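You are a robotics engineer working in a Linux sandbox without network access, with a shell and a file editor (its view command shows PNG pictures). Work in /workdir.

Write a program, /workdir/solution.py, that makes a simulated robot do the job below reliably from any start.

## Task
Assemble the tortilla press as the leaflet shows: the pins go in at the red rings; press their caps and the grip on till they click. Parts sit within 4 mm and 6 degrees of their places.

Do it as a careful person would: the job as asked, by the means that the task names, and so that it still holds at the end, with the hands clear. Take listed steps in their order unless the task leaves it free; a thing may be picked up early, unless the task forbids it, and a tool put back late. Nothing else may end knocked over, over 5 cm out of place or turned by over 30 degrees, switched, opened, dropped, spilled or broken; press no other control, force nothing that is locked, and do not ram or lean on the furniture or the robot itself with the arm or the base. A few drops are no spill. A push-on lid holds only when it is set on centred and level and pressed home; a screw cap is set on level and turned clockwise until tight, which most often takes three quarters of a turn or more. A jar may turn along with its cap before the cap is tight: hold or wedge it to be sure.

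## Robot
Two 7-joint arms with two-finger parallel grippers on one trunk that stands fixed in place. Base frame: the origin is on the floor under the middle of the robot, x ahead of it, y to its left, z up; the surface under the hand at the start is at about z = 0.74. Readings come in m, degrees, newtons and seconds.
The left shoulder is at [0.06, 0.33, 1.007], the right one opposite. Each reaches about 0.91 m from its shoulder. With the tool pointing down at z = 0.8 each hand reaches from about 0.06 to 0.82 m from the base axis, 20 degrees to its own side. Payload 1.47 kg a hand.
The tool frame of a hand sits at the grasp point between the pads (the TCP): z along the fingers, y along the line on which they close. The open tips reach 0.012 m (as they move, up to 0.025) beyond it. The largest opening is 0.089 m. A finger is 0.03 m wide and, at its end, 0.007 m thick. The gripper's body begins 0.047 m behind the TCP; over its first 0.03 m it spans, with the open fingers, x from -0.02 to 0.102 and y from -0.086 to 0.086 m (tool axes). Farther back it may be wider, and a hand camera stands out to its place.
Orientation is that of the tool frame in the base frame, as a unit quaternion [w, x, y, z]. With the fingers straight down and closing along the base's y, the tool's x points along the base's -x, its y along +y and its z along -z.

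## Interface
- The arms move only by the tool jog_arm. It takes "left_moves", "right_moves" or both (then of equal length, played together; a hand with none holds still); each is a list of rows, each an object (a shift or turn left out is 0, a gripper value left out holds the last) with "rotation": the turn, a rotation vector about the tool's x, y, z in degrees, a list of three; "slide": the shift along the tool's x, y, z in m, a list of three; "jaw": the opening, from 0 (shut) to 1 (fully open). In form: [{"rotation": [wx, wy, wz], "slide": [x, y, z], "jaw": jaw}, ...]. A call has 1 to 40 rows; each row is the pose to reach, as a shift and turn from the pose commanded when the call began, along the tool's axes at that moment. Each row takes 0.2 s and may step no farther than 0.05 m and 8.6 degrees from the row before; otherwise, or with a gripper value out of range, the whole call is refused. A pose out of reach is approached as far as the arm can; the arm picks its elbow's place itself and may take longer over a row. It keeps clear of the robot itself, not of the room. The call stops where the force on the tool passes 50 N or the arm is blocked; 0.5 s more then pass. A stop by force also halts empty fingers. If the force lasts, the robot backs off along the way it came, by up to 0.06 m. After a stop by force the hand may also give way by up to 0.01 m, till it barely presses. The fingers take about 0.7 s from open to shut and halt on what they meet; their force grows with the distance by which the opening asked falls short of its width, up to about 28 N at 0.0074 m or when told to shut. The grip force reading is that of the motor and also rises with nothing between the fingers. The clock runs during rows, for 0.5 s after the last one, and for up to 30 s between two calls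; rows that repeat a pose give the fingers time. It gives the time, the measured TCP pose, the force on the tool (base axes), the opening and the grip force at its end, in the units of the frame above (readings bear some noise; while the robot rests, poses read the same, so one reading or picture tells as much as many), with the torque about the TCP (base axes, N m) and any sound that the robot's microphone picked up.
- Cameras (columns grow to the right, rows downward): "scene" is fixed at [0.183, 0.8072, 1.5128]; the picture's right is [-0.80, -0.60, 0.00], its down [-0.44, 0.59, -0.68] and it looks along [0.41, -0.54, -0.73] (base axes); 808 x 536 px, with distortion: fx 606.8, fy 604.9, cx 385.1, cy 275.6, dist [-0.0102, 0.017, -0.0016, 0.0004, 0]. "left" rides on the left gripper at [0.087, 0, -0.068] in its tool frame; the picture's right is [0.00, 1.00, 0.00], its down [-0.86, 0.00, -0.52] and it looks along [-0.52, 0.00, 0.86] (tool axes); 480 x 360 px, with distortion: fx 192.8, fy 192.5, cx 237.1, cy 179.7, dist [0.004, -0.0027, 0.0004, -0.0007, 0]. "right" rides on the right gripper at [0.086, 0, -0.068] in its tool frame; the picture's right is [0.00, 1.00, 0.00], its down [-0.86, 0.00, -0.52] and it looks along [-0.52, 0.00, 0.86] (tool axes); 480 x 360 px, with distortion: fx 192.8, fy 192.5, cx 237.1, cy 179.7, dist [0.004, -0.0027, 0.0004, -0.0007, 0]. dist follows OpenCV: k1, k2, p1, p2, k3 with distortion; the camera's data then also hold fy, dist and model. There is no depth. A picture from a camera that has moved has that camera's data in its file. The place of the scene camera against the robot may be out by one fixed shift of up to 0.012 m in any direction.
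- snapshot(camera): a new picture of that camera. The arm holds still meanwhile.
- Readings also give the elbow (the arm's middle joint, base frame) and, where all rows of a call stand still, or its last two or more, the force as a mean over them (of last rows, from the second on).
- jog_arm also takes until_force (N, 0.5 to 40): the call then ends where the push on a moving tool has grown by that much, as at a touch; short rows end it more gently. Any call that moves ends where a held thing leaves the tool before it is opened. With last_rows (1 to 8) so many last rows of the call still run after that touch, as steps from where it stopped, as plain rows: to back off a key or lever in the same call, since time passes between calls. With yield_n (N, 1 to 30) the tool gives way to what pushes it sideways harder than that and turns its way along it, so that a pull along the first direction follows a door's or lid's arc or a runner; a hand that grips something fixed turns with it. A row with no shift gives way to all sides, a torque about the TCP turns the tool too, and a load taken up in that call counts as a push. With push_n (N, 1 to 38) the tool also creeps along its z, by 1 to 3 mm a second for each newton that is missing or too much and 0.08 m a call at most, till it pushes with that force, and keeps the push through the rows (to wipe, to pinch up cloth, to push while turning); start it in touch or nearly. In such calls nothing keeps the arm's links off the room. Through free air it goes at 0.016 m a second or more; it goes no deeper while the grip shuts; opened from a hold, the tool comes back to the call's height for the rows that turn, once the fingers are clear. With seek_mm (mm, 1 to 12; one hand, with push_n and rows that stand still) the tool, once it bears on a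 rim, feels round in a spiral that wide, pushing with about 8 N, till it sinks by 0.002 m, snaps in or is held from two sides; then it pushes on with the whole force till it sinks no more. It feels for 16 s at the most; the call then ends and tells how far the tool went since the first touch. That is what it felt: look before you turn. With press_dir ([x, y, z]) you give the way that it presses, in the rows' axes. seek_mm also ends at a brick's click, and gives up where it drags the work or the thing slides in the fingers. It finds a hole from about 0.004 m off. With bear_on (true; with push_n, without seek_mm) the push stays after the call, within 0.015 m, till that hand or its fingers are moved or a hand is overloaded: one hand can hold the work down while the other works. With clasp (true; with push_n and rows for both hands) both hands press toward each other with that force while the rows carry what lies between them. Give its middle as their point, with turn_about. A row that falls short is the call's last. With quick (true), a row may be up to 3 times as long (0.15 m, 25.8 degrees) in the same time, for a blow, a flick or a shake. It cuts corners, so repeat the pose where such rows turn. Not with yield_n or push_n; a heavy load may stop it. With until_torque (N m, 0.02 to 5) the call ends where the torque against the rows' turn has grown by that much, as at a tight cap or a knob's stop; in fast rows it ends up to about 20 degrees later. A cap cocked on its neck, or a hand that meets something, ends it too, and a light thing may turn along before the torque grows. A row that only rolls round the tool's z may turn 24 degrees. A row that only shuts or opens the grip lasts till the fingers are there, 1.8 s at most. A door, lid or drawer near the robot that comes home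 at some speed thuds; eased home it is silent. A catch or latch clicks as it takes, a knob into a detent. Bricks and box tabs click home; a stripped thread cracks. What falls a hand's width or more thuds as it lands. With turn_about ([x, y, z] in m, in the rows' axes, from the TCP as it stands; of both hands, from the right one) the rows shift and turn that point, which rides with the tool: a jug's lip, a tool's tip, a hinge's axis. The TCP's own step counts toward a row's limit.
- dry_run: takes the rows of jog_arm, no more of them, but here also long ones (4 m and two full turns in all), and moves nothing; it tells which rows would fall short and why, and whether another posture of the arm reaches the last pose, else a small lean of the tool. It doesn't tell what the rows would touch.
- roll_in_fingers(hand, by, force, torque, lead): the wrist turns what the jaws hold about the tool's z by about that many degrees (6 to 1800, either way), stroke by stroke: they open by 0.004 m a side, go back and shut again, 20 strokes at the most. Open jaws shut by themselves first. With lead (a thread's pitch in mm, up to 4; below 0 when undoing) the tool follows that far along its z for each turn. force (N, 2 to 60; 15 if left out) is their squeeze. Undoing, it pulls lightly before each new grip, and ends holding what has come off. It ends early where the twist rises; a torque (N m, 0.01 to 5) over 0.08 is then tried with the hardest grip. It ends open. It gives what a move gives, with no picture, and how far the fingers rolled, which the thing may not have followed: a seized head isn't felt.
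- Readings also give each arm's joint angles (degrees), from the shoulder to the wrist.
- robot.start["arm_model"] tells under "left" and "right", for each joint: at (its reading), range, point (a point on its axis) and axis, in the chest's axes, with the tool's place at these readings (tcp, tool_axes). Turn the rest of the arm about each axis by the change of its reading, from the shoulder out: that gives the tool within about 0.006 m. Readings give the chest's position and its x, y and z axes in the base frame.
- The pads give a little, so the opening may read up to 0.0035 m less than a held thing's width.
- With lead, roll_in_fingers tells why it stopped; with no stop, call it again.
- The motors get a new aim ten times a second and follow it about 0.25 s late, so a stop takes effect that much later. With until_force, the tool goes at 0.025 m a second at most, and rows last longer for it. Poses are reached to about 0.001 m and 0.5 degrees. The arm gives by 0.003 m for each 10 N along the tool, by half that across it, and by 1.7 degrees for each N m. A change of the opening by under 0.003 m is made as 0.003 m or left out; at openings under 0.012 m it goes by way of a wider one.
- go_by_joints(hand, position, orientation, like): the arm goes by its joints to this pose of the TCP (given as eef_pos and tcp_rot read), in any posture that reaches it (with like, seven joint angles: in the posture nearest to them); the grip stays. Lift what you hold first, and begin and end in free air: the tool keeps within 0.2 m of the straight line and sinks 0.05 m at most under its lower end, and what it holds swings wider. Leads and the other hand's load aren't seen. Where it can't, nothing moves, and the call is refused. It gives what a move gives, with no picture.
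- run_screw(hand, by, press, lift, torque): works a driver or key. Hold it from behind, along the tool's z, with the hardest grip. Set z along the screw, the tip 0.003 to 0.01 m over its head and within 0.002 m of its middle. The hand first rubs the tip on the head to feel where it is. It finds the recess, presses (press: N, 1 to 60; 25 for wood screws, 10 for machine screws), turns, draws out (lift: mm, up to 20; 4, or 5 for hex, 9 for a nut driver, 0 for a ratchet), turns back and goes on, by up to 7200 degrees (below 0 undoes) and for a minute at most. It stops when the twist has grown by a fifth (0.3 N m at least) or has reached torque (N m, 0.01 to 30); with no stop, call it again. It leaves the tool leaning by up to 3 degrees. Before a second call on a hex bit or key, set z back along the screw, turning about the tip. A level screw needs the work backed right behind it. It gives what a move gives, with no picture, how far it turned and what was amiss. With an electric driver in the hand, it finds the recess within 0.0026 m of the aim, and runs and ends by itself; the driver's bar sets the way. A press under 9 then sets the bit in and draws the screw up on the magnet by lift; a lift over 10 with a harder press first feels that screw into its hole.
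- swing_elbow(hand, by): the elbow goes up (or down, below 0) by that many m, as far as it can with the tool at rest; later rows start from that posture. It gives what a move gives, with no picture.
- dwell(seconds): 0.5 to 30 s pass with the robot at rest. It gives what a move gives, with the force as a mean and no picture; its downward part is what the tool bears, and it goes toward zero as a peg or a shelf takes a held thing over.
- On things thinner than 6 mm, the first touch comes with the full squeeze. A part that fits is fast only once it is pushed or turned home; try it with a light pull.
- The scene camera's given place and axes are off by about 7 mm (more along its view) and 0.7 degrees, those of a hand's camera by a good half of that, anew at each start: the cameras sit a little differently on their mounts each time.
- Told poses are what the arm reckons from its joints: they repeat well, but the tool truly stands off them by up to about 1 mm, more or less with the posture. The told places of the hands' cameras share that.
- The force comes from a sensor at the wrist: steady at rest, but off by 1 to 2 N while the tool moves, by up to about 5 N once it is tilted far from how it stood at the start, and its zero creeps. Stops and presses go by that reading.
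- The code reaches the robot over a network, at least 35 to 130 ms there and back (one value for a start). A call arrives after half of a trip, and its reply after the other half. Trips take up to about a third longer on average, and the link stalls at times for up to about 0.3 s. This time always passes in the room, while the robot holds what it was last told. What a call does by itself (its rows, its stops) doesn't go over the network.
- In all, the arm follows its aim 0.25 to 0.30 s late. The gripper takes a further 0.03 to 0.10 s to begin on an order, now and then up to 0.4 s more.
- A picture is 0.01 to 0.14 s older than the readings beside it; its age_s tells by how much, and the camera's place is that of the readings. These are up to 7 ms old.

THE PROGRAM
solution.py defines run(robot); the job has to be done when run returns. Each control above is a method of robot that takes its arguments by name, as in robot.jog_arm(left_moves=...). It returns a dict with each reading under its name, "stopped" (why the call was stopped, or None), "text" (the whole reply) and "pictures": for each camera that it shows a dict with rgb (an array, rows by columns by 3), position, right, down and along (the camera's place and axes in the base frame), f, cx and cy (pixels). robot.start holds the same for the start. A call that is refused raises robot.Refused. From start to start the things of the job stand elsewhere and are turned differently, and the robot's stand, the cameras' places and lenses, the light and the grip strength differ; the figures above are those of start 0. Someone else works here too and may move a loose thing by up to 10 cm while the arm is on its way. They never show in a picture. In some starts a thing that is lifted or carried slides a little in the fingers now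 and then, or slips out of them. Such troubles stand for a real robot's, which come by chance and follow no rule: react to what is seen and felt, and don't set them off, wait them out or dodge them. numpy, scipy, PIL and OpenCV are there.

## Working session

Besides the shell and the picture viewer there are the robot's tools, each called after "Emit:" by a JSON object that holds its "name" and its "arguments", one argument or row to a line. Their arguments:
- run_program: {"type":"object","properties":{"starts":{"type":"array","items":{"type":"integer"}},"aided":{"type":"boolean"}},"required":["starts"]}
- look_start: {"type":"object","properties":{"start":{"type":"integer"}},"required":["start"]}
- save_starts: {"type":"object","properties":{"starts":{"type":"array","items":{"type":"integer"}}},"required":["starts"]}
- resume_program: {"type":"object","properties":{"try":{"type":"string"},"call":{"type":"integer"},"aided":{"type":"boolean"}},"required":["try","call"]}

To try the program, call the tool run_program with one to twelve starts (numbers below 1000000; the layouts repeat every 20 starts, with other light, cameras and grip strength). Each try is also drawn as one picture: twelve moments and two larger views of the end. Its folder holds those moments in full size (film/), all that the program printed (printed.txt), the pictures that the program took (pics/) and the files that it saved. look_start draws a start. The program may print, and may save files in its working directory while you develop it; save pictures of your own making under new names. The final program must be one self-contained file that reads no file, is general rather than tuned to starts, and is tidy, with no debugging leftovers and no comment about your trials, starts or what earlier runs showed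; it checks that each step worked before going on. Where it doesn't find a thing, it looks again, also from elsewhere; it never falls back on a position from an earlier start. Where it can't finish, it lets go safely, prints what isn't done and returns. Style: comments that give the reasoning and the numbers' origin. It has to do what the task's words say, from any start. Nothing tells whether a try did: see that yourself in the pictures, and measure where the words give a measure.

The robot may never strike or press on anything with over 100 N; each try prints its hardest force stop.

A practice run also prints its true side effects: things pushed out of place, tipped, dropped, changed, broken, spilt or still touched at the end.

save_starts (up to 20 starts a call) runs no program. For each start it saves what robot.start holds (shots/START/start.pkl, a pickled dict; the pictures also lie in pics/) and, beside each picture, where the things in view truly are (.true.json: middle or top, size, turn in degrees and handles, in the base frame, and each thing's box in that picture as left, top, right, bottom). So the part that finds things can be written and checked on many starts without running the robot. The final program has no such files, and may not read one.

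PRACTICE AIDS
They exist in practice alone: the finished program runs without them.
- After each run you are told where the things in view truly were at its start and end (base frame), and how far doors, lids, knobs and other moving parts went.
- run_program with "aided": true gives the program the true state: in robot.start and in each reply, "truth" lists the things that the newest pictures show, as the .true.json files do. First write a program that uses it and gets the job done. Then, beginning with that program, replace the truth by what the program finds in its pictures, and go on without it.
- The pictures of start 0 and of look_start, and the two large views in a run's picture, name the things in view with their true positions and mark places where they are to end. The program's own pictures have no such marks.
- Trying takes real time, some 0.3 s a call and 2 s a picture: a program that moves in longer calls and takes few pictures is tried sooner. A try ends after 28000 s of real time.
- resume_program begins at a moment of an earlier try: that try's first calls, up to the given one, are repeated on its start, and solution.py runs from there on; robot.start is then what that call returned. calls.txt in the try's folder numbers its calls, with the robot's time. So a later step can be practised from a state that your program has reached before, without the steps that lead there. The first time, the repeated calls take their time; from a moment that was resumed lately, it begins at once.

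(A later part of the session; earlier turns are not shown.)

```bash
cd /workdir && cat src/a_geometry.py src/e_arms.py; cat dev/ed.py
```

```text
"""Assemble a tortilla press with two arms.

The leaflet's order is: lid on the base, pin through the short posts, its cap, lever between the
tall posts, pin through them, its cap, grip on the lever's peg. Pins enter at the red rings.

Every part has a model made of convex solids. It is found by its colour and outline, then measured
by fitting the model's edges to the pictures of the hand cameras. Grasps are not fixed: they are
chosen from many, by reach and clearance, both where the part lies and where it is to go. Each step
ends with a look at its result, and is repeated from the state that this look shows if it failed.

Poses are 4 x 4 matrices in metres, angles are degrees, and model dimensions are millimetres.
"""
import contextlib
import copy
import itertools
from functools import cached_property, lru_cache

import cv2
import numpy as np
from numpy.linalg import inv, norm
from scipy.spatial import ConvexHull
from scipy.spatial.transform import Rotation

MM = 1e-3
BENCH = 0.74  # height of the work surface, from the task
UP = np.array([0.0, 0.0, 1.0])
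SIDE = {"left": 1, "right": -1}
OTHER = {"left": "right", "right": "left"}


class Setback(Exception):
    """An action did not go as planned; the step can be tried again after a new look."""


# ---------------------------------------------------------------------------------------- geometry

def unit(v):
    return v / np.maximum(norm(v, axis=-1, keepdims=True), 1e-12)


def ramp(value, zero, one):
    """0 at `zero`, 1 at `one`, linear between them and constant outside."""
    return np.clip((value - zero) / (one - zero), 0, 1)


def wrap(angle):
    return (angle + 180) % 360 - 180


def pose_of(place, rotation):
    pose = np.eye(4)
    pose[:3, :3], pose[:3, 3] = rotation.as_matrix(), place
    return pose


def frame(x=0.0, y=0.0, z=0.0, yaw=0.0, pitch=0.0, roll=0.0):
    return pose_of((x, y, z), Rotation.from_euler("ZYX", (yaw, pitch, roll), degrees=True))


def twist(step):
    """The pose for a shift and a rotation vector (in radians), as six numbers."""
    return pose_of(step[:3], Rotation.from_rotvec(step[3:]))


def untwist(pose):
    return np.r_[pose[:3, 3], Rotation.from_matrix(pose[:3, :3]).as_rotvec()]


def carry(pose, points):
    """Points as seen from outside one pose, or outside each of a stack of poses."""
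    if pose.ndim == 2:
        return points @ pose[:3, :3].T + pose[:3, 3]
    return points @ np.swapaxes(pose[..., :3, :3], -1, -2) + pose[..., None, :3, 3]


def shifted(pose, by):
    moved = pose.copy()
    moved[..., :3, 3] += by
    return moved


def apart(a, b):
    """Distance and angle between two poses."""
    step = untwist(inv(a) @ b)
    return norm(step[:3]), np.degrees(norm(step[3:]))


def between(a, b, share):
    return a @ twist(share * untwist(inv(a) @ b))


def heading(vector):
    return np.degrees(np.arctan2(vector[..., 1], vector[..., 0]))


def box(xs, ys, zs):
    return np.array(list(itertools.product(xs, ys, zs)), float) * MM


def rod(stations, sides, axis=0, at=(0, 0, 0)):
    """A prism or cone along one axis, from (place on the axis, width across flats) pairs."""
    angles = (np.arange(sides) + 0.5) * 2 * np.pi / sides
    ring = np.c_[np.cos(angles), np.sin(angles)] / 2 / np.cos(np.pi / sides)
    corners = np.vstack([np.c_[np.full(sides, place), ring * width] for place, width in stations])
    return (np.roll(corners, axis, axis=1) + at) * MM


class Shape:
    """A union of convex solids, with points along its edges for edge fitting and clearance tests.

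    `circles` are holes and painted rings on upright faces: (centre, outward normal, diameter).
    """

    def __init__(self, solids, circles=(), spacing=4 * MM):
        self.solids = solids
        self.corners = np.vstack(solids)
        self.low, self.high = self.corners.min(0), self.corners.max(0)
        hulls = [ConvexHull(solid) for solid in solids]
        planes = [np.unique(hull.equations.round(6), axis=0) for hull in hulls]
        self.planes = np.vstack(planes)
        self.first_plane = np.cumsum([0] + [len(p) for p in planes[:-1]])
        rows = [row for index, hull in enumerate(hulls) for row in self._edges(hull, index, spacing)]
        for centre, normal, diameter in circles:
            across = np.cross(normal, UP)
            for angle in np.arange(16) * np.pi / 8:
                out = UP * np.cos(angle) + across * np.sin(angle)
                rows.append(np.r_[(centre + out * diameter / 2) * MM, np.cross(normal, out),
                                  normal, normal, 1, diameter * MM * np.pi / 16, -1])
        rows = np.array(rows)
        self.points, self.tangents, self.normal_a, self.normal_b = np.split(rows[:, :12], 4, axis=1)
        self.sharp, self.lengths, self.solid_of = rows[:, 12] > 0, rows[:, 13], rows[:, 14].astype(int)
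        # An evenly spread rank for each point, to thin them out in far views (golden ratio steps).
        self.rank = np.arange(len(rows)) * 0.618034 % 1

    @staticmethod
    def _edges(hull, index, spacing):
        for facet, corners in enumerate(hull.simplices):
            for opposite, neighbour in enumerate(hull.neighbors[facet]):
                a, b = hull.equations[facet, :3], hull.equations[neighbour, :3]
                if neighbour < facet or a @ b > 0.9995:
                    continue
                start, end = hull.points[np.delete(corners, opposite)]
                length = norm(end - start)
                count = max(1, int(length / spacing))
                sharp = a @ b < 0.85  # facets of round parts show only on the outline
                for share in (np.arange(count) + 0.5) / count:
                    yield np.r_[start + share * (end - start), (end - start) / length, a, b, sharp,
                                length / count, index]

    def distance(self, points):
        """Distance of points from the shape, negative inside; beside a corner it errs low."""
        heights = points @ self.planes[:, :3].T + self.planes[:, 3]
        return np.maximum.reduceat(heights, self.first_plane, axis=-1).min(-1)

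    def near(self, points, within):
        """Like distance, but only up to `within`, which spares the work for far points."""
        close = ((points > self.low - within) & (points < self.high + within)).all(-1)
        result = np.full(close.shape, within)
        if close.any():
            result[close] = np.minimum(self.distance(points[close]), within)
        return result

    def hides(self, eye, points, grown=0.0):
        """Whether the line from each point to the eye passes through the shape."""
        height = points @ self.planes[:, :3].T + self.planes[:, 3] - grown
        rate = (eye - points) @ self.planes[:, :3].T
        crossing = -height / np.where(rate == 0, 1e-12, rate)
        enter = np.maximum.reduceat(np.where(rate < 0, crossing, 0), self.first_plane, axis=1)
        leave = np.minimum.reduceat(np.where(rate < 0, 1, crossing), self.first_plane, axis=1)
        return (np.maximum(enter, 0) < np.minimum(leave, 1)).any(1)


def gap(shape, pose, obstacles, within=0.03):
    """The least distance between a shape and (shape, pose) obstacles, counted up to `within`."""
    least = within
    for other, other_pose in obstacles:
        relative = inv(other_pose) @ pose
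        corners = carry(relative, shape.corners)
        if (corners.min(0) > other.high + within).any() or (corners.max(0) < other.low - within).any():
            continue
        least = min(least, other.near(np.vstack([corners, carry(relative, shape.points)]), within).min(),
                    shape.near(carry(inv(relative), other.points), within).min())
    return least


def corner_gaps(shape, poses, obstacles, within=0.01):
    """A quick, hopeful version of gap for many poses at once, from the shape's corners alone."""
    corners = carry(poses, shape.corners)
    low, high = corners.reshape(-1, 3).min(0, initial=9), corners.reshape(-1, 3).max(0, initial=-9)
    least = np.full(poses.shape[:-2], within)
    for other, pose in obstacles:
        span = carry(pose, other.corners)
        if (span.min(0) < high + within).all() and (span.max(0) > low - within).all():
            least = np.minimum(least, other.near(carry(inv(pose), corners), within).min(-1))
    return least


def cheapest(costs, extra, limit=np.inf, slack=0.0):
    """The least sum of a table of costs and a slow `extra(*index) -> (cost, result)`, and its result.

    Once there is a result, entries that could beat it by no more than `slack` are passed over.
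    """
    best = limit, None
    for flat in np.argsort(costs, axis=None):
        index = np.unravel_index(flat, costs.shape)
        if costs[index] + slack * (best[1] is not None) >= best[0]:
            break
        cost, result = extra(*index)
        if costs[index] + cost < best[0]:
            best = costs[index] + cost, result
    return best

# -------------------------------------------------------------------------------------------- arms

FINGERS_DOWN = np.diag([-1.0, 1, -1, 1])  # with the camera looking along x


def tool_at(place, spin=0.0, lean=(0.0, 0.0)):
    """A tool pose: fingers down, the camera facing `spin`, then leant by a rotation vector's x and y."""
    turn = Rotation.from_rotvec([*lean, 0], degrees=True) * Rotation.from_euler("z", spin, degrees=True)
    return pose_of(place, turn) @ FINGERS_DOWN


def spin_and_lean(tool):
    fingers = tool[:3, 2]
    lean = unit(np.cross(-UP, fingers))[:2] * np.degrees(np.arccos(np.clip(-fingers[2], -1, 1)))
    return heading((inv(tool_at((0, 0, 0), 0, lean)) @ tool)[:, 0] * (1, -1, 1, 1)), lean


def shoulder(hand):
    return np.array([0.06, 0.33 * SIDE[hand], 1.007])


def posture(hand, tools):
    """Estimate the shoulder-to-wrist distance, the last joint's angle, the wrist and the raised elbow.

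    Lengths are those of robot.start["arm_model"]: upper arm 0.298, forearm 0.351 with its axis 13
    degrees off that line, and the wrist 0.247 behind the TCP and 0.076 beside the tool's axis.
    """
    axis = tools[..., :3, 2]
    flange = tools[..., :3, 3] - 0.247 * axis - shoulder(hand)

    def across(vector):
        return vector - (vector * axis).sum(-1, keepdims=True) * axis

    def rising(vector, pitch):
        return np.concatenate([unit(vector[..., :2]) * np.cos(pitch), np.sin(pitch)], -1)

    outward = offset = unit(across(flange))
    for _ in range(3):
        wrist = flange - 0.076 * offset
        span = norm(wrist, axis=-1, keepdims=True)
        bend = np.arccos(np.clip((span ** 2 + 0.351 ** 2 - 0.298 ** 2) / (2 * span * 0.351), -1, 1))
        pitch = np.arcsin(wrist[..., 2:] / span) - bend
        # The elbow swings a little to keep the wrist outward.
        offset = unit(across(rising(wrist, pitch - np.radians(13))) + 0.35 * outward)
    roll = np.arctan2((tools[..., :3, 1] * offset).sum(-1), (tools[..., :3, 0] * offset).sum(-1))
    elbow = wrist - 0.351 * rising(wrist, pitch)
    return span[..., 0], SIDE[hand] * np.degrees(roll), wrist + shoulder(hand), elbow + shoulder(hand)


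def limb(hand, tools):
    """Points along the camera, the hand and the forearm."""
    wrist, elbow = (point[..., None, :] for point in posture(hand, tools)[2:])
    on_hand = carry(tools, np.array([(0.08, 0, -0.08), (0, 0, -0.09), (0, 0, -0.17), (0, 0, -0.25)]))
    return np.concatenate([on_hand, wrist + (elbow - wrist) * np.c_[[0, 0.25, 0.5, 0.75, 1]]], -2)


class Arms:
    """The robot's readings and its plain moves."""

    def __init__(self, robot):
        self.robot = robot
        self.tool, self.opening, self.force, self.roll = {}, {}, {}, {}
        self.failed = {hand: [] for hand in SIDE}  # poses that proved out of reach
        self.clicked = False
        self.read(robot.start)

    def read(self, reply):
        for hand in SIDE:
            w, x, y, z = reply[f"{hand}_tcp_rot"]
            self.tool[hand] = pose_of(reply[f"{hand}_eef_pos"], Rotation.from_quat([x, y, z, w]))
            self.opening[hand] = reply[f"{hand}_width"]
            self.force[hand] = np.array(reply.get(f"{hand}_mean force", reply[f"{hand}_force"]))
            self.roll[hand] = reply[f"{hand}_joint angles"][6]
        self.clicked |= any(sound in str(reply.get("heard")) for sound in ("snap", "click"))
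        return reply.get("stopped")

    def strain(self, hand, tools):
        """A cost for poses near the end of the reach (0.649) or of the last joint, or far from upright."""
        span, roll = posture(hand, tools)[:2]
        lean = np.degrees(np.arccos(np.clip(-tools[..., 2, 2], -1, 1)))
        cost = 1.5 * ramp(span, 0.55, 0.635) ** 2 + ramp(np.abs(roll), 110, 168) ** 2 + 0.4 * (lean / 45) ** 2
        out = (span > 0.635) | (span < 0.27) | (np.abs(roll) > 168) | (lean > 56)
        for pose in self.failed[hand]:
            out |= norm(tools[..., :3, :] - pose[:3], axis=-2) @ (1, 1, 1, 6) < 0.9
        return np.where(out, np.inf, cost)

    def rows(self, hand, poses):
        rows, last = [], np.zeros(3)
        for pose in poses:
            step = untwist(inv(self.tool[hand]) @ pose)
            turn = np.degrees(step[3:])
            last = min((turn, turn - 360 * unit(turn)), key=lambda option: norm(option - last))
            rows.append({"slide": step[:3].tolist(), "rotation": last.tolist()})
        return rows

    def follow(self, hand, waypoints, opening=None, pace=0.035, **options):
        """Go through the waypoints at `pace` metres a row. Returns why the move stopped, or None."""
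        poses, last = [], self.tool[hand]
        for waypoint in waypoints:
            distance, angle = apart(last, waypoint)
            count = int(max(distance / pace, angle / 7.5)) + 1
            poses += [between(last, waypoint, (k + 1) / count) for k in range(count)]
            last = waypoint
        while poses:
            chunk, poses = poses[:30], poses[30:]
            rows = self.rows(hand, chunk + chunk[-1:] * 2)  # repeated rows let the arm settle
            if opening is not None:
                rows[0]["jaw"] = float(np.clip(opening / OPEN, 0, 1))
            stopped = self.read(self.robot.jog_arm(**{f"{hand}_moves": rows}, **options))
            distance, angle = apart(self.tool[hand], chunk[-1])
            if stopped or distance > 0.01 or angle > 5:
                return stopped or "the arm fell short"
        return None

    def set_jaw(self, hand, opening):
        self.read(self.robot.jog_arm(**{f"{hand}_moves": [{"jaw": float(np.clip(opening / OPEN, 0, 1))}] * 2}))

    def shift_both(self, shifts):
        """Shift the aim of each hand, in the base frame, and read the forces at rest."""
        count = int(max(map(norm, shifts.values())) / 0.005) + 1
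        moves = {f"{hand}_moves": [{"slide": (self.tool[hand][:3, :3].T @ shift * min(1, k / count)).tolist()}
                                   for k in range(1, count + 4)] for hand, shift in shifts.items()}
        return self.read(self.robot.jog_arm(**moves))

    def reaches(self, hand, waypoints):
        if len(waypoints) > 40:  # the most that one call takes
            waypoints = waypoints[1:-4:2] + waypoints[-4:]
        reply = self.robot.dry_run(**{f"{hand}_moves": self.rows(hand, waypoints)})
        return "fall short" not in reply["text"]

    def raise_elbow(self, hand):
        self.read(self.robot.swing_elbow(hand=hand, by=0.2))

    def reset_posture(self, hand):
        """Long turns make the elbow drift inward: bring it up and a little out again, in free air."""
        tool = self.tool[hand]
        bearing = -SIDE[hand] * heading(tool[:3, 3] - shoulder(hand))
        x, y, z, w = Rotation.from_matrix(tool[:3, :3]).as_quat()
        like = [float(bearing - 20), 20, 25, 100, -10, 75, float(posture(hand, tool)[1])]
        with contextlib.suppress(self.robot.Refused):
            self.read(self.robot.go_by_joints(hand=hand, position=tool[:3, 3].tolist(), orientation=[w, x, y, z],
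                                              like=like))

    def arc(self, hand, start, goal):
        """Poses from one to the other, spinning the way round that the last joint allows."""
        (spin, lean), (end_spin, end_lean) = spin_and_lean(start), spin_and_lean(goal)
        expected = SIDE[hand] * (posture(hand, goal)[1] - self.roll[hand])
        turn = expected + wrap(end_spin - spin - expected)
        count = int(max(norm(goal[:3, 3] - start[:3, 3]) / 0.03, (abs(turn) + norm(end_lean - lean)) / 13)) + 1
        return [tool_at(start[:3, 3] + share * (goal[:3, 3] - start[:3, 3]), spin + share * turn,
                        lean + share * (end_lean - lean)) for share in np.linspace(0, 1, count + 1)]

def edit(p,*pairs):
    s=open(p).read()
    for a,b in pairs:
        if isinstance(a,tuple):
            assert s.count(a[0])==1,(p,s.count(a[0]),a[0]); i=s.index(a[0]); j=s.index(a[1],i) if a[1] else len(s); s=s[:i]+b+s[j:]
        else:
            assert s.count(a)==1,(p,s.count(a),a); s=s.replace(a,b)
    open(p,'w').write(s)
```

```bash
cd /workdir; ls; wc -l src/*; cat dev/build.sh; cat src/a_geometry.py src/b_parts.py
```

```text
__pycache__
bak
dev
exp
pics
runs
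shots
solution.py
src
start0
tmp
   211 src/a_geometry.py
   174 src/b_parts.py
   413 src/c_vision.py
   180 src/d_world.py
   153 src/e_arms.py
   280 src/f_planner.py
   308 src/g_handler.py
   350 src/h_job.py
  2069 total
#!/bin/bash
# build.sh final | dev [experiment]
cd /workdir
if [ "$1" = final ]; then cat src/*.py | grep -v '# DEV$' > solution.py
else cat src/*.py > solution.py; grep -q '^def run' solution.py || echo 'def run(robot): pass' >> solution.py; cat dev/rec.py $2 >> solution.py; fi
python -m py_compile solution.py && wc -l solution.py
"""Assemble a tortilla press with two arms.

The leaflet's order is: lid on the base, pin through the short posts, its cap, lever between the
tall posts, pin through them, its cap, grip on the lever's peg. Pins enter at the red rings.

Every part has a model made of convex solids. It is found by its colour and outline, then measured
by fitting the model's edges to the pictures of the hand cameras. Grasps are not fixed: they are
chosen from many, by reach and clearance, both where the part lies and where it is to go. Each step
ends with a look at its result, and is repeated from the state that this look shows if it failed.

Poses are 4 x 4 matrices in metres, angles are degrees, and model dimensions are millimetres.
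"""
import contextlib
import copy
import itertools
from functools import cached_property, lru_cache

import cv2
import numpy as np
from numpy.linalg import inv, norm
from scipy.spatial import ConvexHull
from scipy.spatial.transform import Rotation

MM = 1e-3
BENCH = 0.74  # height of the work surface, from the task
UP = np.array([0.0, 0.0, 1.0])
SIDE = {"left": 1, "right": -1}
OTHER = {"left": "right", "right": "left"}


class Setback(Exception):
    """An action did not go as planned; the step can be tried again after a new look."""


# ---------------------------------------------------------------------------------------- geometry

def unit(v):
    return v / np.maximum(norm(v, axis=-1, keepdims=True), 1e-12)


def ramp(value, zero, one):
    """0 at `zero`, 1 at `one`, linear between them and constant outside."""
    return np.clip((value - zero) / (one - zero), 0, 1)


def wrap(angle):
    return (angle + 180) % 360 - 180


def pose_of(place, rotation):
    pose = np.eye(4)
    pose[:3, :3], pose[:3, 3] = rotation.as_matrix(), place
    return pose


def frame(x=0.0, y=0.0, z=0.0, yaw=0.0, pitch=0.0, roll=0.0):
    return pose_of((x, y, z), Rotation.from_euler("ZYX", (yaw, pitch, roll), degrees=True))


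def twist(step):
    """The pose for a shift and a rotation vector (in radians), as six numbers."""
    return pose_of(step[:3], Rotation.from_rotvec(step[3:]))


def untwist(pose):
    return np.r_[pose[:3, 3], Rotation.from_matrix(pose[:3, :3]).as_rotvec()]


def carry(pose, points):
    """Points as seen from outside one pose, or outside each of a stack of poses."""
    if pose.ndim == 2:
        return points @ pose[:3, :3].T + pose[:3, 3]
    return points @ np.swapaxes(pose[..., :3, :3], -1, -2) + pose[..., None, :3, 3]


def shifted(pose, by):
    moved = pose.copy()
    moved[..., :3, 3] += by
    return moved


def apart(a, b):
    """Distance and angle between two poses."""
    step = untwist(inv(a) @ b)
    return norm(step[:3]), np.degrees(norm(step[3:]))


def between(a, b, share):
    return a @ twist(share * untwist(inv(a) @ b))


def heading(vector):
    return np.degrees(np.arctan2(vector[..., 1], vector[..., 0]))


def box(xs, ys, zs):
    return np.array(list(itertools.product(xs, ys, zs)), float) * MM


def rod(stations, sides, axis=0, at=(0, 0, 0)):
    """A prism or cone along one axis, from (place on the axis, width across flats) pairs."""
    angles = (np.arange(sides) + 0.5) * 2 * np.pi / sides
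    ring = np.c_[np.cos(angles), np.sin(angles)] / 2 / np.cos(np.pi / sides)
    corners = np.vstack([np.c_[np.full(sides, place), ring * width] for place, width in stations])
    return (np.roll(corners, axis, axis=1) + at) * MM


class Shape:
    """A union of convex solids, with points along its edges for edge fitting and clearance tests.

    `circles` are holes and painted rings on upright faces: (centre, outward normal, diameter).
    """

    def __init__(self, solids, circles=(), spacing=4 * MM):
        self.solids = solids
        self.corners = np.vstack(solids)
        self.low, self.high = self.corners.min(0), self.corners.max(0)
        hulls = [ConvexHull(solid) for solid in solids]
        planes = [np.unique(hull.equations.round(6), axis=0) for hull in hulls]
        self.planes = np.vstack(planes)
        self.first_plane = np.cumsum([0] + [len(p) for p in planes[:-1]])
        rows = [row for index, hull in enumerate(hulls) for row in self._edges(hull, index, spacing)]
        for centre, normal, diameter in circles:
            across = np.cross(normal, UP)
            for angle in np.arange(16) * np.pi / 8:
                out = UP * np.cos(angle) + across * np.sin(angle)
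                rows.append(np.r_[(centre + out * diameter / 2) * MM, np.cross(normal, out),
                                  normal, normal, 1, diameter * MM * np.pi / 16, -1])
        rows = np.array(rows)
        self.points, self.tangents, self.normal_a, self.normal_b = np.split(rows[:, :12], 4, axis=1)
        self.sharp, self.lengths, self.solid_of = rows[:, 12] > 0, rows[:, 13], rows[:, 14].astype(int)
        # An evenly spread rank for each point, to thin them out in far views (golden ratio steps).
        self.rank = np.arange(len(rows)) * 0.618034 % 1

    @staticmethod
    def _edges(hull, index, spacing):
        for facet, corners in enumerate(hull.simplices):
            for opposite, neighbour in enumerate(hull.neighbors[facet]):
                a, b = hull.equations[facet, :3], hull.equations[neighbour, :3]
                if neighbour < facet or a @ b > 0.9995:
                    continue
                start, end = hull.points[np.delete(corners, opposite)]
                length = norm(end - start)
                count = max(1, int(length / spacing))
                sharp = a @ b < 0.85  # facets of round parts show only on the outline
                for share in (np.arange(count) + 0.5) / count:
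                    yield np.r_[start + share * (end - start), (end - start) / length, a, b, sharp,
                                length / count, index]

    def distance(self, points):
        """Distance of points from the shape, negative inside; beside a corner it errs low."""
        heights = points @ self.planes[:, :3].T + self.planes[:, 3]
        return np.maximum.reduceat(heights, self.first_plane, axis=-1).min(-1)

    def near(self, points, within):
        """Like distance, but only up to `within`, which spares the work for far points."""
        close = ((points > self.low - within) & (points < self.high + within)).all(-1)
        result = np.full(close.shape, within)
        if close.any():
            result[close] = np.minimum(self.distance(points[close]), within)
        return result

    def hides(self, eye, points, grown=0.0):
        """Whether the line from each point to the eye passes through the shape."""
        height = points @ self.planes[:, :3].T + self.planes[:, 3] - grown
        rate = (eye - points) @ self.planes[:, :3].T
        crossing = -height / np.where(rate == 0, 1e-12, rate)
        enter = np.maximum.reduceat(np.where(rate < 0, crossing, 0), self.first_plane, axis=1)
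        leave = np.minimum.reduceat(np.where(rate < 0, 1, crossing), self.first_plane, axis=1)
        return (np.maximum(enter, 0) < np.minimum(leave, 1)).any(1)


def gap(shape, pose, obstacles, within=0.03):
    """The least distance between a shape and (shape, pose) obstacles, counted up to `within`."""
    least = within
    for other, other_pose in obstacles:
        relative = inv(other_pose) @ pose
        corners = carry(relative, shape.corners)
        if (corners.min(0) > other.high + within).any() or (corners.max(0) < other.low - within).any():
            continue
        least = min(least, other.near(np.vstack([corners, carry(relative, shape.points)]), within).min(),
                    shape.near(carry(inv(relative), other.points), within).min())
    return least


def corner_gaps(shape, poses, obstacles, within=0.01):
    """A quick, hopeful version of gap for many poses at once, from the shape's corners alone."""
    corners = carry(poses, shape.corners)
    low, high = corners.reshape(-1, 3).min(0, initial=9), corners.reshape(-1, 3).max(0, initial=-9)
    least = np.full(poses.shape[:-2], within)
    for other, pose in obstacles:
        span = carry(pose, other.corners)
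        if (span.min(0) < high + within).all() and (span.max(0) > low - within).all():
            least = np.minimum(least, other.near(carry(inv(pose), corners), within).min(-1))
    return least


def cheapest(costs, extra, limit=np.inf, slack=0.0):
    """The least sum of a table of costs and a slow `extra(*index) -> (cost, result)`, and its result.

    Once there is a result, entries that could beat it by no more than `slack` are passed over.
    """
    best = limit, None
    for flat in np.argsort(costs, axis=None):
        index = np.unravel_index(flat, costs.shape)
        if costs[index] + slack * (best[1] is not None) >= best[0]:
            break
        cost, result = extra(*index)
        if costs[index] + cost < best[0]:
            best = costs[index] + cost, result
    return best

# ------------------------------------------------------------------------------------------ models
# All dimensions were measured on pictures of the parts and of the gripper, taken from many sides.

OPEN = 0.089  # largest opening
PAD_HALF_WIDTH, PAD_LENGTH, PAD_THICKNESS = 14.8, 38, 7.4
# The told place of either hand camera in its tool frame (picture right, down, along).
TOLD_MOUNT = twist(np.array([0.0866, 0, -0.0679, -0.4259, -0.4262, 1.5286]))


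def tip_reach(opening):
    """How far the fingertips stand beyond the TCP: they swing on 55 mm links, 12 mm when open."""
    return (12 + np.sqrt(55 ** 2 - (opening / MM / 2 - 9) ** 2) - 42.04) * MM


@lru_cache(maxsize=None)
def _hand_shape(millimetres, with_camera):
    tip, y, x = tip_reach(millimetres * MM) / MM, millimetres / 2, PAD_HALF_WIDTH
    root = tip - PAD_LENGTH
    solids = [box((-20, 20), (-50, 50), (-47, -80))]
    for k in (1, -1):
        solids += [box((-x, x), (k * y, k * (y + PAD_THICKNESS)), (tip, root)),
                   box((-10, 10), (k * y, k * (y + 11.5)), (tip - 12, root)),
                   np.vstack([box((-17, 17), (k * y, k * (y + 17)), (root, -60)),
                              box((-17, 17), (k * (y + 42),), (root - 18, -60))])]
    if with_camera:
        solids += [np.vstack([box((-20, 20), (-50, 50), (-80,)), box((-42, 42), (-52, 52), (-110, -170))]),
                   rod([(-300, 104), (-170, 104)], 8, axis=2),
                   np.vstack([box((65, 115), (-25, 25), (-52, -105)), box((30,), (-12, 12), (-130, -150))])]
    return Shape(solids, spacing=6 * MM)


def hand_shape(opening, with_camera=True):
    """Fingers, links and body in the tool frame; with the camera also the wrist."""
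    return _hand_shape(int(round(np.clip(opening, 0, OPEN) / MM)), with_camera)


class Pinch:
    """Two opposite faces that the pads can take: the frame's y is the line of closing."""

    def __init__(self, pose, width, half_x, half_z, slides):
        self.pose, self.width, self.slides = pose, width * MM, slides
        self.face = box(np.arange(1 - half_x, half_x, 2), (0,), np.linspace(-0.9, 0.9, 7) * half_z)
        self.most_covered = min(1, PAD_HALF_WIDTH / half_x)


class Kind:
    """What is known about one sort of part.

    outlines: for the search, (poses in which it can lie on a level, height, rectangles of its top view)
    turns:    angles by which an outline is ambiguous
    bore:     where along x its mouth is, and how wide
    """

    def __init__(self, shape, colour, outlines, turns, pinches=(), bore=None):
        self.shape, self.colour, self.outlines = shape, colour, outlines
        self.turns, self.pinches, self.bore = turns, pinches, bore
        self.steel = (shape.solid_of == 1) & (colour == "grey")  # the edge points of a pin's shaft
        # Points well inside the solids: wherever they are seen, the part's colour must show.
        middles = np.array([solid.mean(0) for solid in shape.solids])
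        keep = (shape.solid_of >= 0) & (shape.rank < 150 / len(shape.rank))
        self.inside = 0.6 * shape.points[keep] + 0.4 * middles[shape.solid_of[keep]]


# The press frame has its origin on the bench under the middle of the plate, x toward the red
# rings and y toward the short posts. Both bores are given as (y, z).
LID_BORE, LEVER_BORE = (116.5, 54.8), (-117.2, 91.2)
POST_INNER, POST_OUTER, POST_NEAR, POST_FAR = 19.6, 41.4, 97, 137
PLATE_TOP, LID_SEAT, RING = 28.9, 29.9, 33  # rounded edges make the plate look lower than it is
RIB_TOP, LID_HOLE = 46.0, (116.3, 24.3)  # in the lid's frame: origin under the middle of its plate
LEVER_HALF, LEVER_HIGH, LEVER_HOLE = 97, 27.5, (-79.4, 14.2)  # origin under the middle of the bar
PEG_END = 126
HEAD_HALF, PIN_END = 8.3, 107  # pins, caps and the grip point along x, the way that they go on
CAP_HALF, CAP_DEPTH = 9.3, 13
GRIP_HALF = 34.9


def post_outline(side, bore):
    """One post as a solid and its circles; both bores lie 20 mm under the tops of their posts."""
    (y, z), end = bore, np.sign(bore[0])
    solid = box((side * POST_INNER, side * POST_OUTER), (end * POST_NEAR, end * POST_FAR), (4, z + 19.5))
    circles = [(np.array([side * POST_OUTER, y, z]), (side, 0, 0), 11),
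               (np.array([side * POST_INNER, y, z]), (-side, 0, 0), 11)]
    return solid, circles + [(np.array([POST_OUTER, y, z]), (1, 0, 0), RING)] * (side > 0)


def landmark_kinds(bore):
    """What a hand sees past its load at either end of a bore: the red ring, and the far post."""
    ring = rod([(POST_OUTER - 0.2, RING), (POST_OUTER, RING)], 32, at=(0, *bore))
    post, holes = post_outline(-1, bore)
    return (Kind(Shape([ring], post_outline(1, bore)[1][:1]), "red", [], (0,)),
            Kind(Shape([post], holes), "brown", [], (0,)))


def base_kind():
    solids, circles, pinches = [box((-94.6, 94.6), (-94.6, 94.6), (4, PLATE_TOP))], [], []
    for bore in (LID_BORE, LEVER_BORE):
        end = np.sign(bore[0])
        solids.append(box((-POST_INNER, POST_INNER), (end * POST_NEAR, end * POST_FAR), (4, 27.2)))
        for side in (1, -1):
            solid, its_circles = post_outline(side, bore)
            solids.append(solid)
            circles += its_circles
            # To slide the base, the pads take the top 30 mm of a post across its 40 mm side.
            pinches.append(Pinch(frame(*solid.mean(0)[:2], solid[:, 2].max() - 15 * MM), 40, 11, 15, (0,)))
    outline = ([np.eye(4)], PLATE_TOP, [(-95, 95, -95, 95), (-41, 41, -137, 137)])
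    return Kind(Shape(solids, circles), "brown", [outline], (0, 90, 180, 270), pinches)


def lid_kind():
    half = 17.7
    shape = Shape([box((-94.5, 94.5), (-94.5, 94.5), (0, 16.6)),
                   box((-half, half), (-84.5, 98), (16.6, RIB_TOP)),
                   box((-half, half), (99.3, 135), (5, RIB_TOP))],
                  [(np.array([k * half, *LID_HOLE]), (k, 0, 0), 11) for k in (1, -1)])
    # The tongue puts the centre of mass 9 mm off the middle of the plate.
    pinch = Pinch(frame(0, 9 * MM, 32 * MM, yaw=90), 2 * half, 15, 14, (0,))
    outline = ([np.eye(4)], 17, [(-95, 95, -95, 95), (-18, 18, 95, 135)])
    return Kind(shape, "tan", [outline], (0, 90, 180, 270), [pinch])


def lever_kind():
    half, middle = 17.8, LEVER_HOLE[1]
    shape = Shape([box((-half, half), (-LEVER_HALF, LEVER_HALF), (0, LEVER_HIGH)),
                   rod([(LEVER_HALF, 11.6), (PEG_END - 4, 11.6), (PEG_END, 8)], 16, 1, (0, 0, middle))],
                  [(np.array([k * half, *LEVER_HOLE]), (k, 0, 0), 11) for k in (1, -1)])
    pinches = [Pinch(frame(0, 3 * MM, 14 * MM, yaw=90), 2 * half, 94, 13, range(-30, 61, 15))]
    outline = ([np.eye(4)], 20, [(-18, 18, -97, 97), (-6, 6, 97, 126)])
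    return Kind(shape, "tan", [outline], (0, 180), pinches)


def flats(width, half_length, slides, rolls=(0,)):
    """Pinches on opposite flats of an octagon that lies along x; a flat is 0.414 widths wide."""
    return [Pinch(frame(roll=roll), width, half_length, 0.207 * width, slides) for roll in rolls]


def pin_kind():
    shape = Shape([rod([(-HEAD_HALF, 21), (HEAD_HALF, 21)], 8),
                   rod([(HEAD_HALF, 9.9), (PIN_END - 5, 9.9), (PIN_END, 5.6)], 16)], spacing=3 * MM)
    # It lies level in its rest; on the bench it dips by (21 - 9.9) / 2 over its shaft's length.
    rectangles = [(-8, 8, -10, 10), (8, 106, -5, 5)]
    outlines = [([frame(z=11 * MM, pitch=3.4)], 9, rectangles), ([frame(z=20.3 * MM)], 20, rectangles)]
    return Kind(shape, "grey", outlines, (0,), flats(21, HEAD_HALF, range(-15, 16, 3)))


def cap_kind():
    shape = Shape([rod([(-CAP_HALF - 1.5, 18), (-CAP_HALF, 21), (CAP_HALF, 21)], 8)], spacing=2.5 * MM)
    rests = [frame(z=10.5 * MM), frame(z=CAP_HALF * MM, pitch=90), frame(z=(CAP_HALF + 1.5) * MM, pitch=-90)]
    pinches = flats(21, CAP_HALF, range(-15, 16, 3), (0, 45, 90, 135))
    pinches.append(Pinch(frame(x=-0.7 * MM, yaw=90), 2 * CAP_HALF + 1.5, 8, 8, (-5, 0, 5)))
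    outline = (rests[:1], 11, [(-11, 11, -11, 11)])
    return Kind(shape, "dark", [outline], range(0, 180, 30), pinches, (CAP_HALF, 10.3))


def grip_kind():
    shape = Shape([rod([(-GRIP_HALF, 17), (6 - GRIP_HALF, 24.6), (GRIP_HALF, 24.6)], 8)], spacing=3 * MM)
    outline = ([frame(z=12.5 * MM)], 13, [(-35, 35, -13, 13)])
    return Kind(shape, "red", [outline], (0,), flats(24.9, GRIP_HALF, range(-15, 16, 5)), (GRIP_HALF, 14))


def rest_kind():
    shape = Shape([box((k * 22, k * 30), (-41.8, 41.8), (0, 20.8)) for k in (1, -1)])
    return Kind(shape, "tan", [], (0,))


class Part:
    """One thing on the bench."""

    def __init__(self, name, kind):
        self.name, self.kind, self.shape = name, kind, kind.shape
        self.pose = self.last_place = None
        self.front_known = False  # from afar, the two ends of a cap, the grip or the lever look alike
        # While it is held: by which hand, the tool's pose in the part's frame, the width, and whence.
        self.hand = self.grasp = self.width = self.origin = None
```

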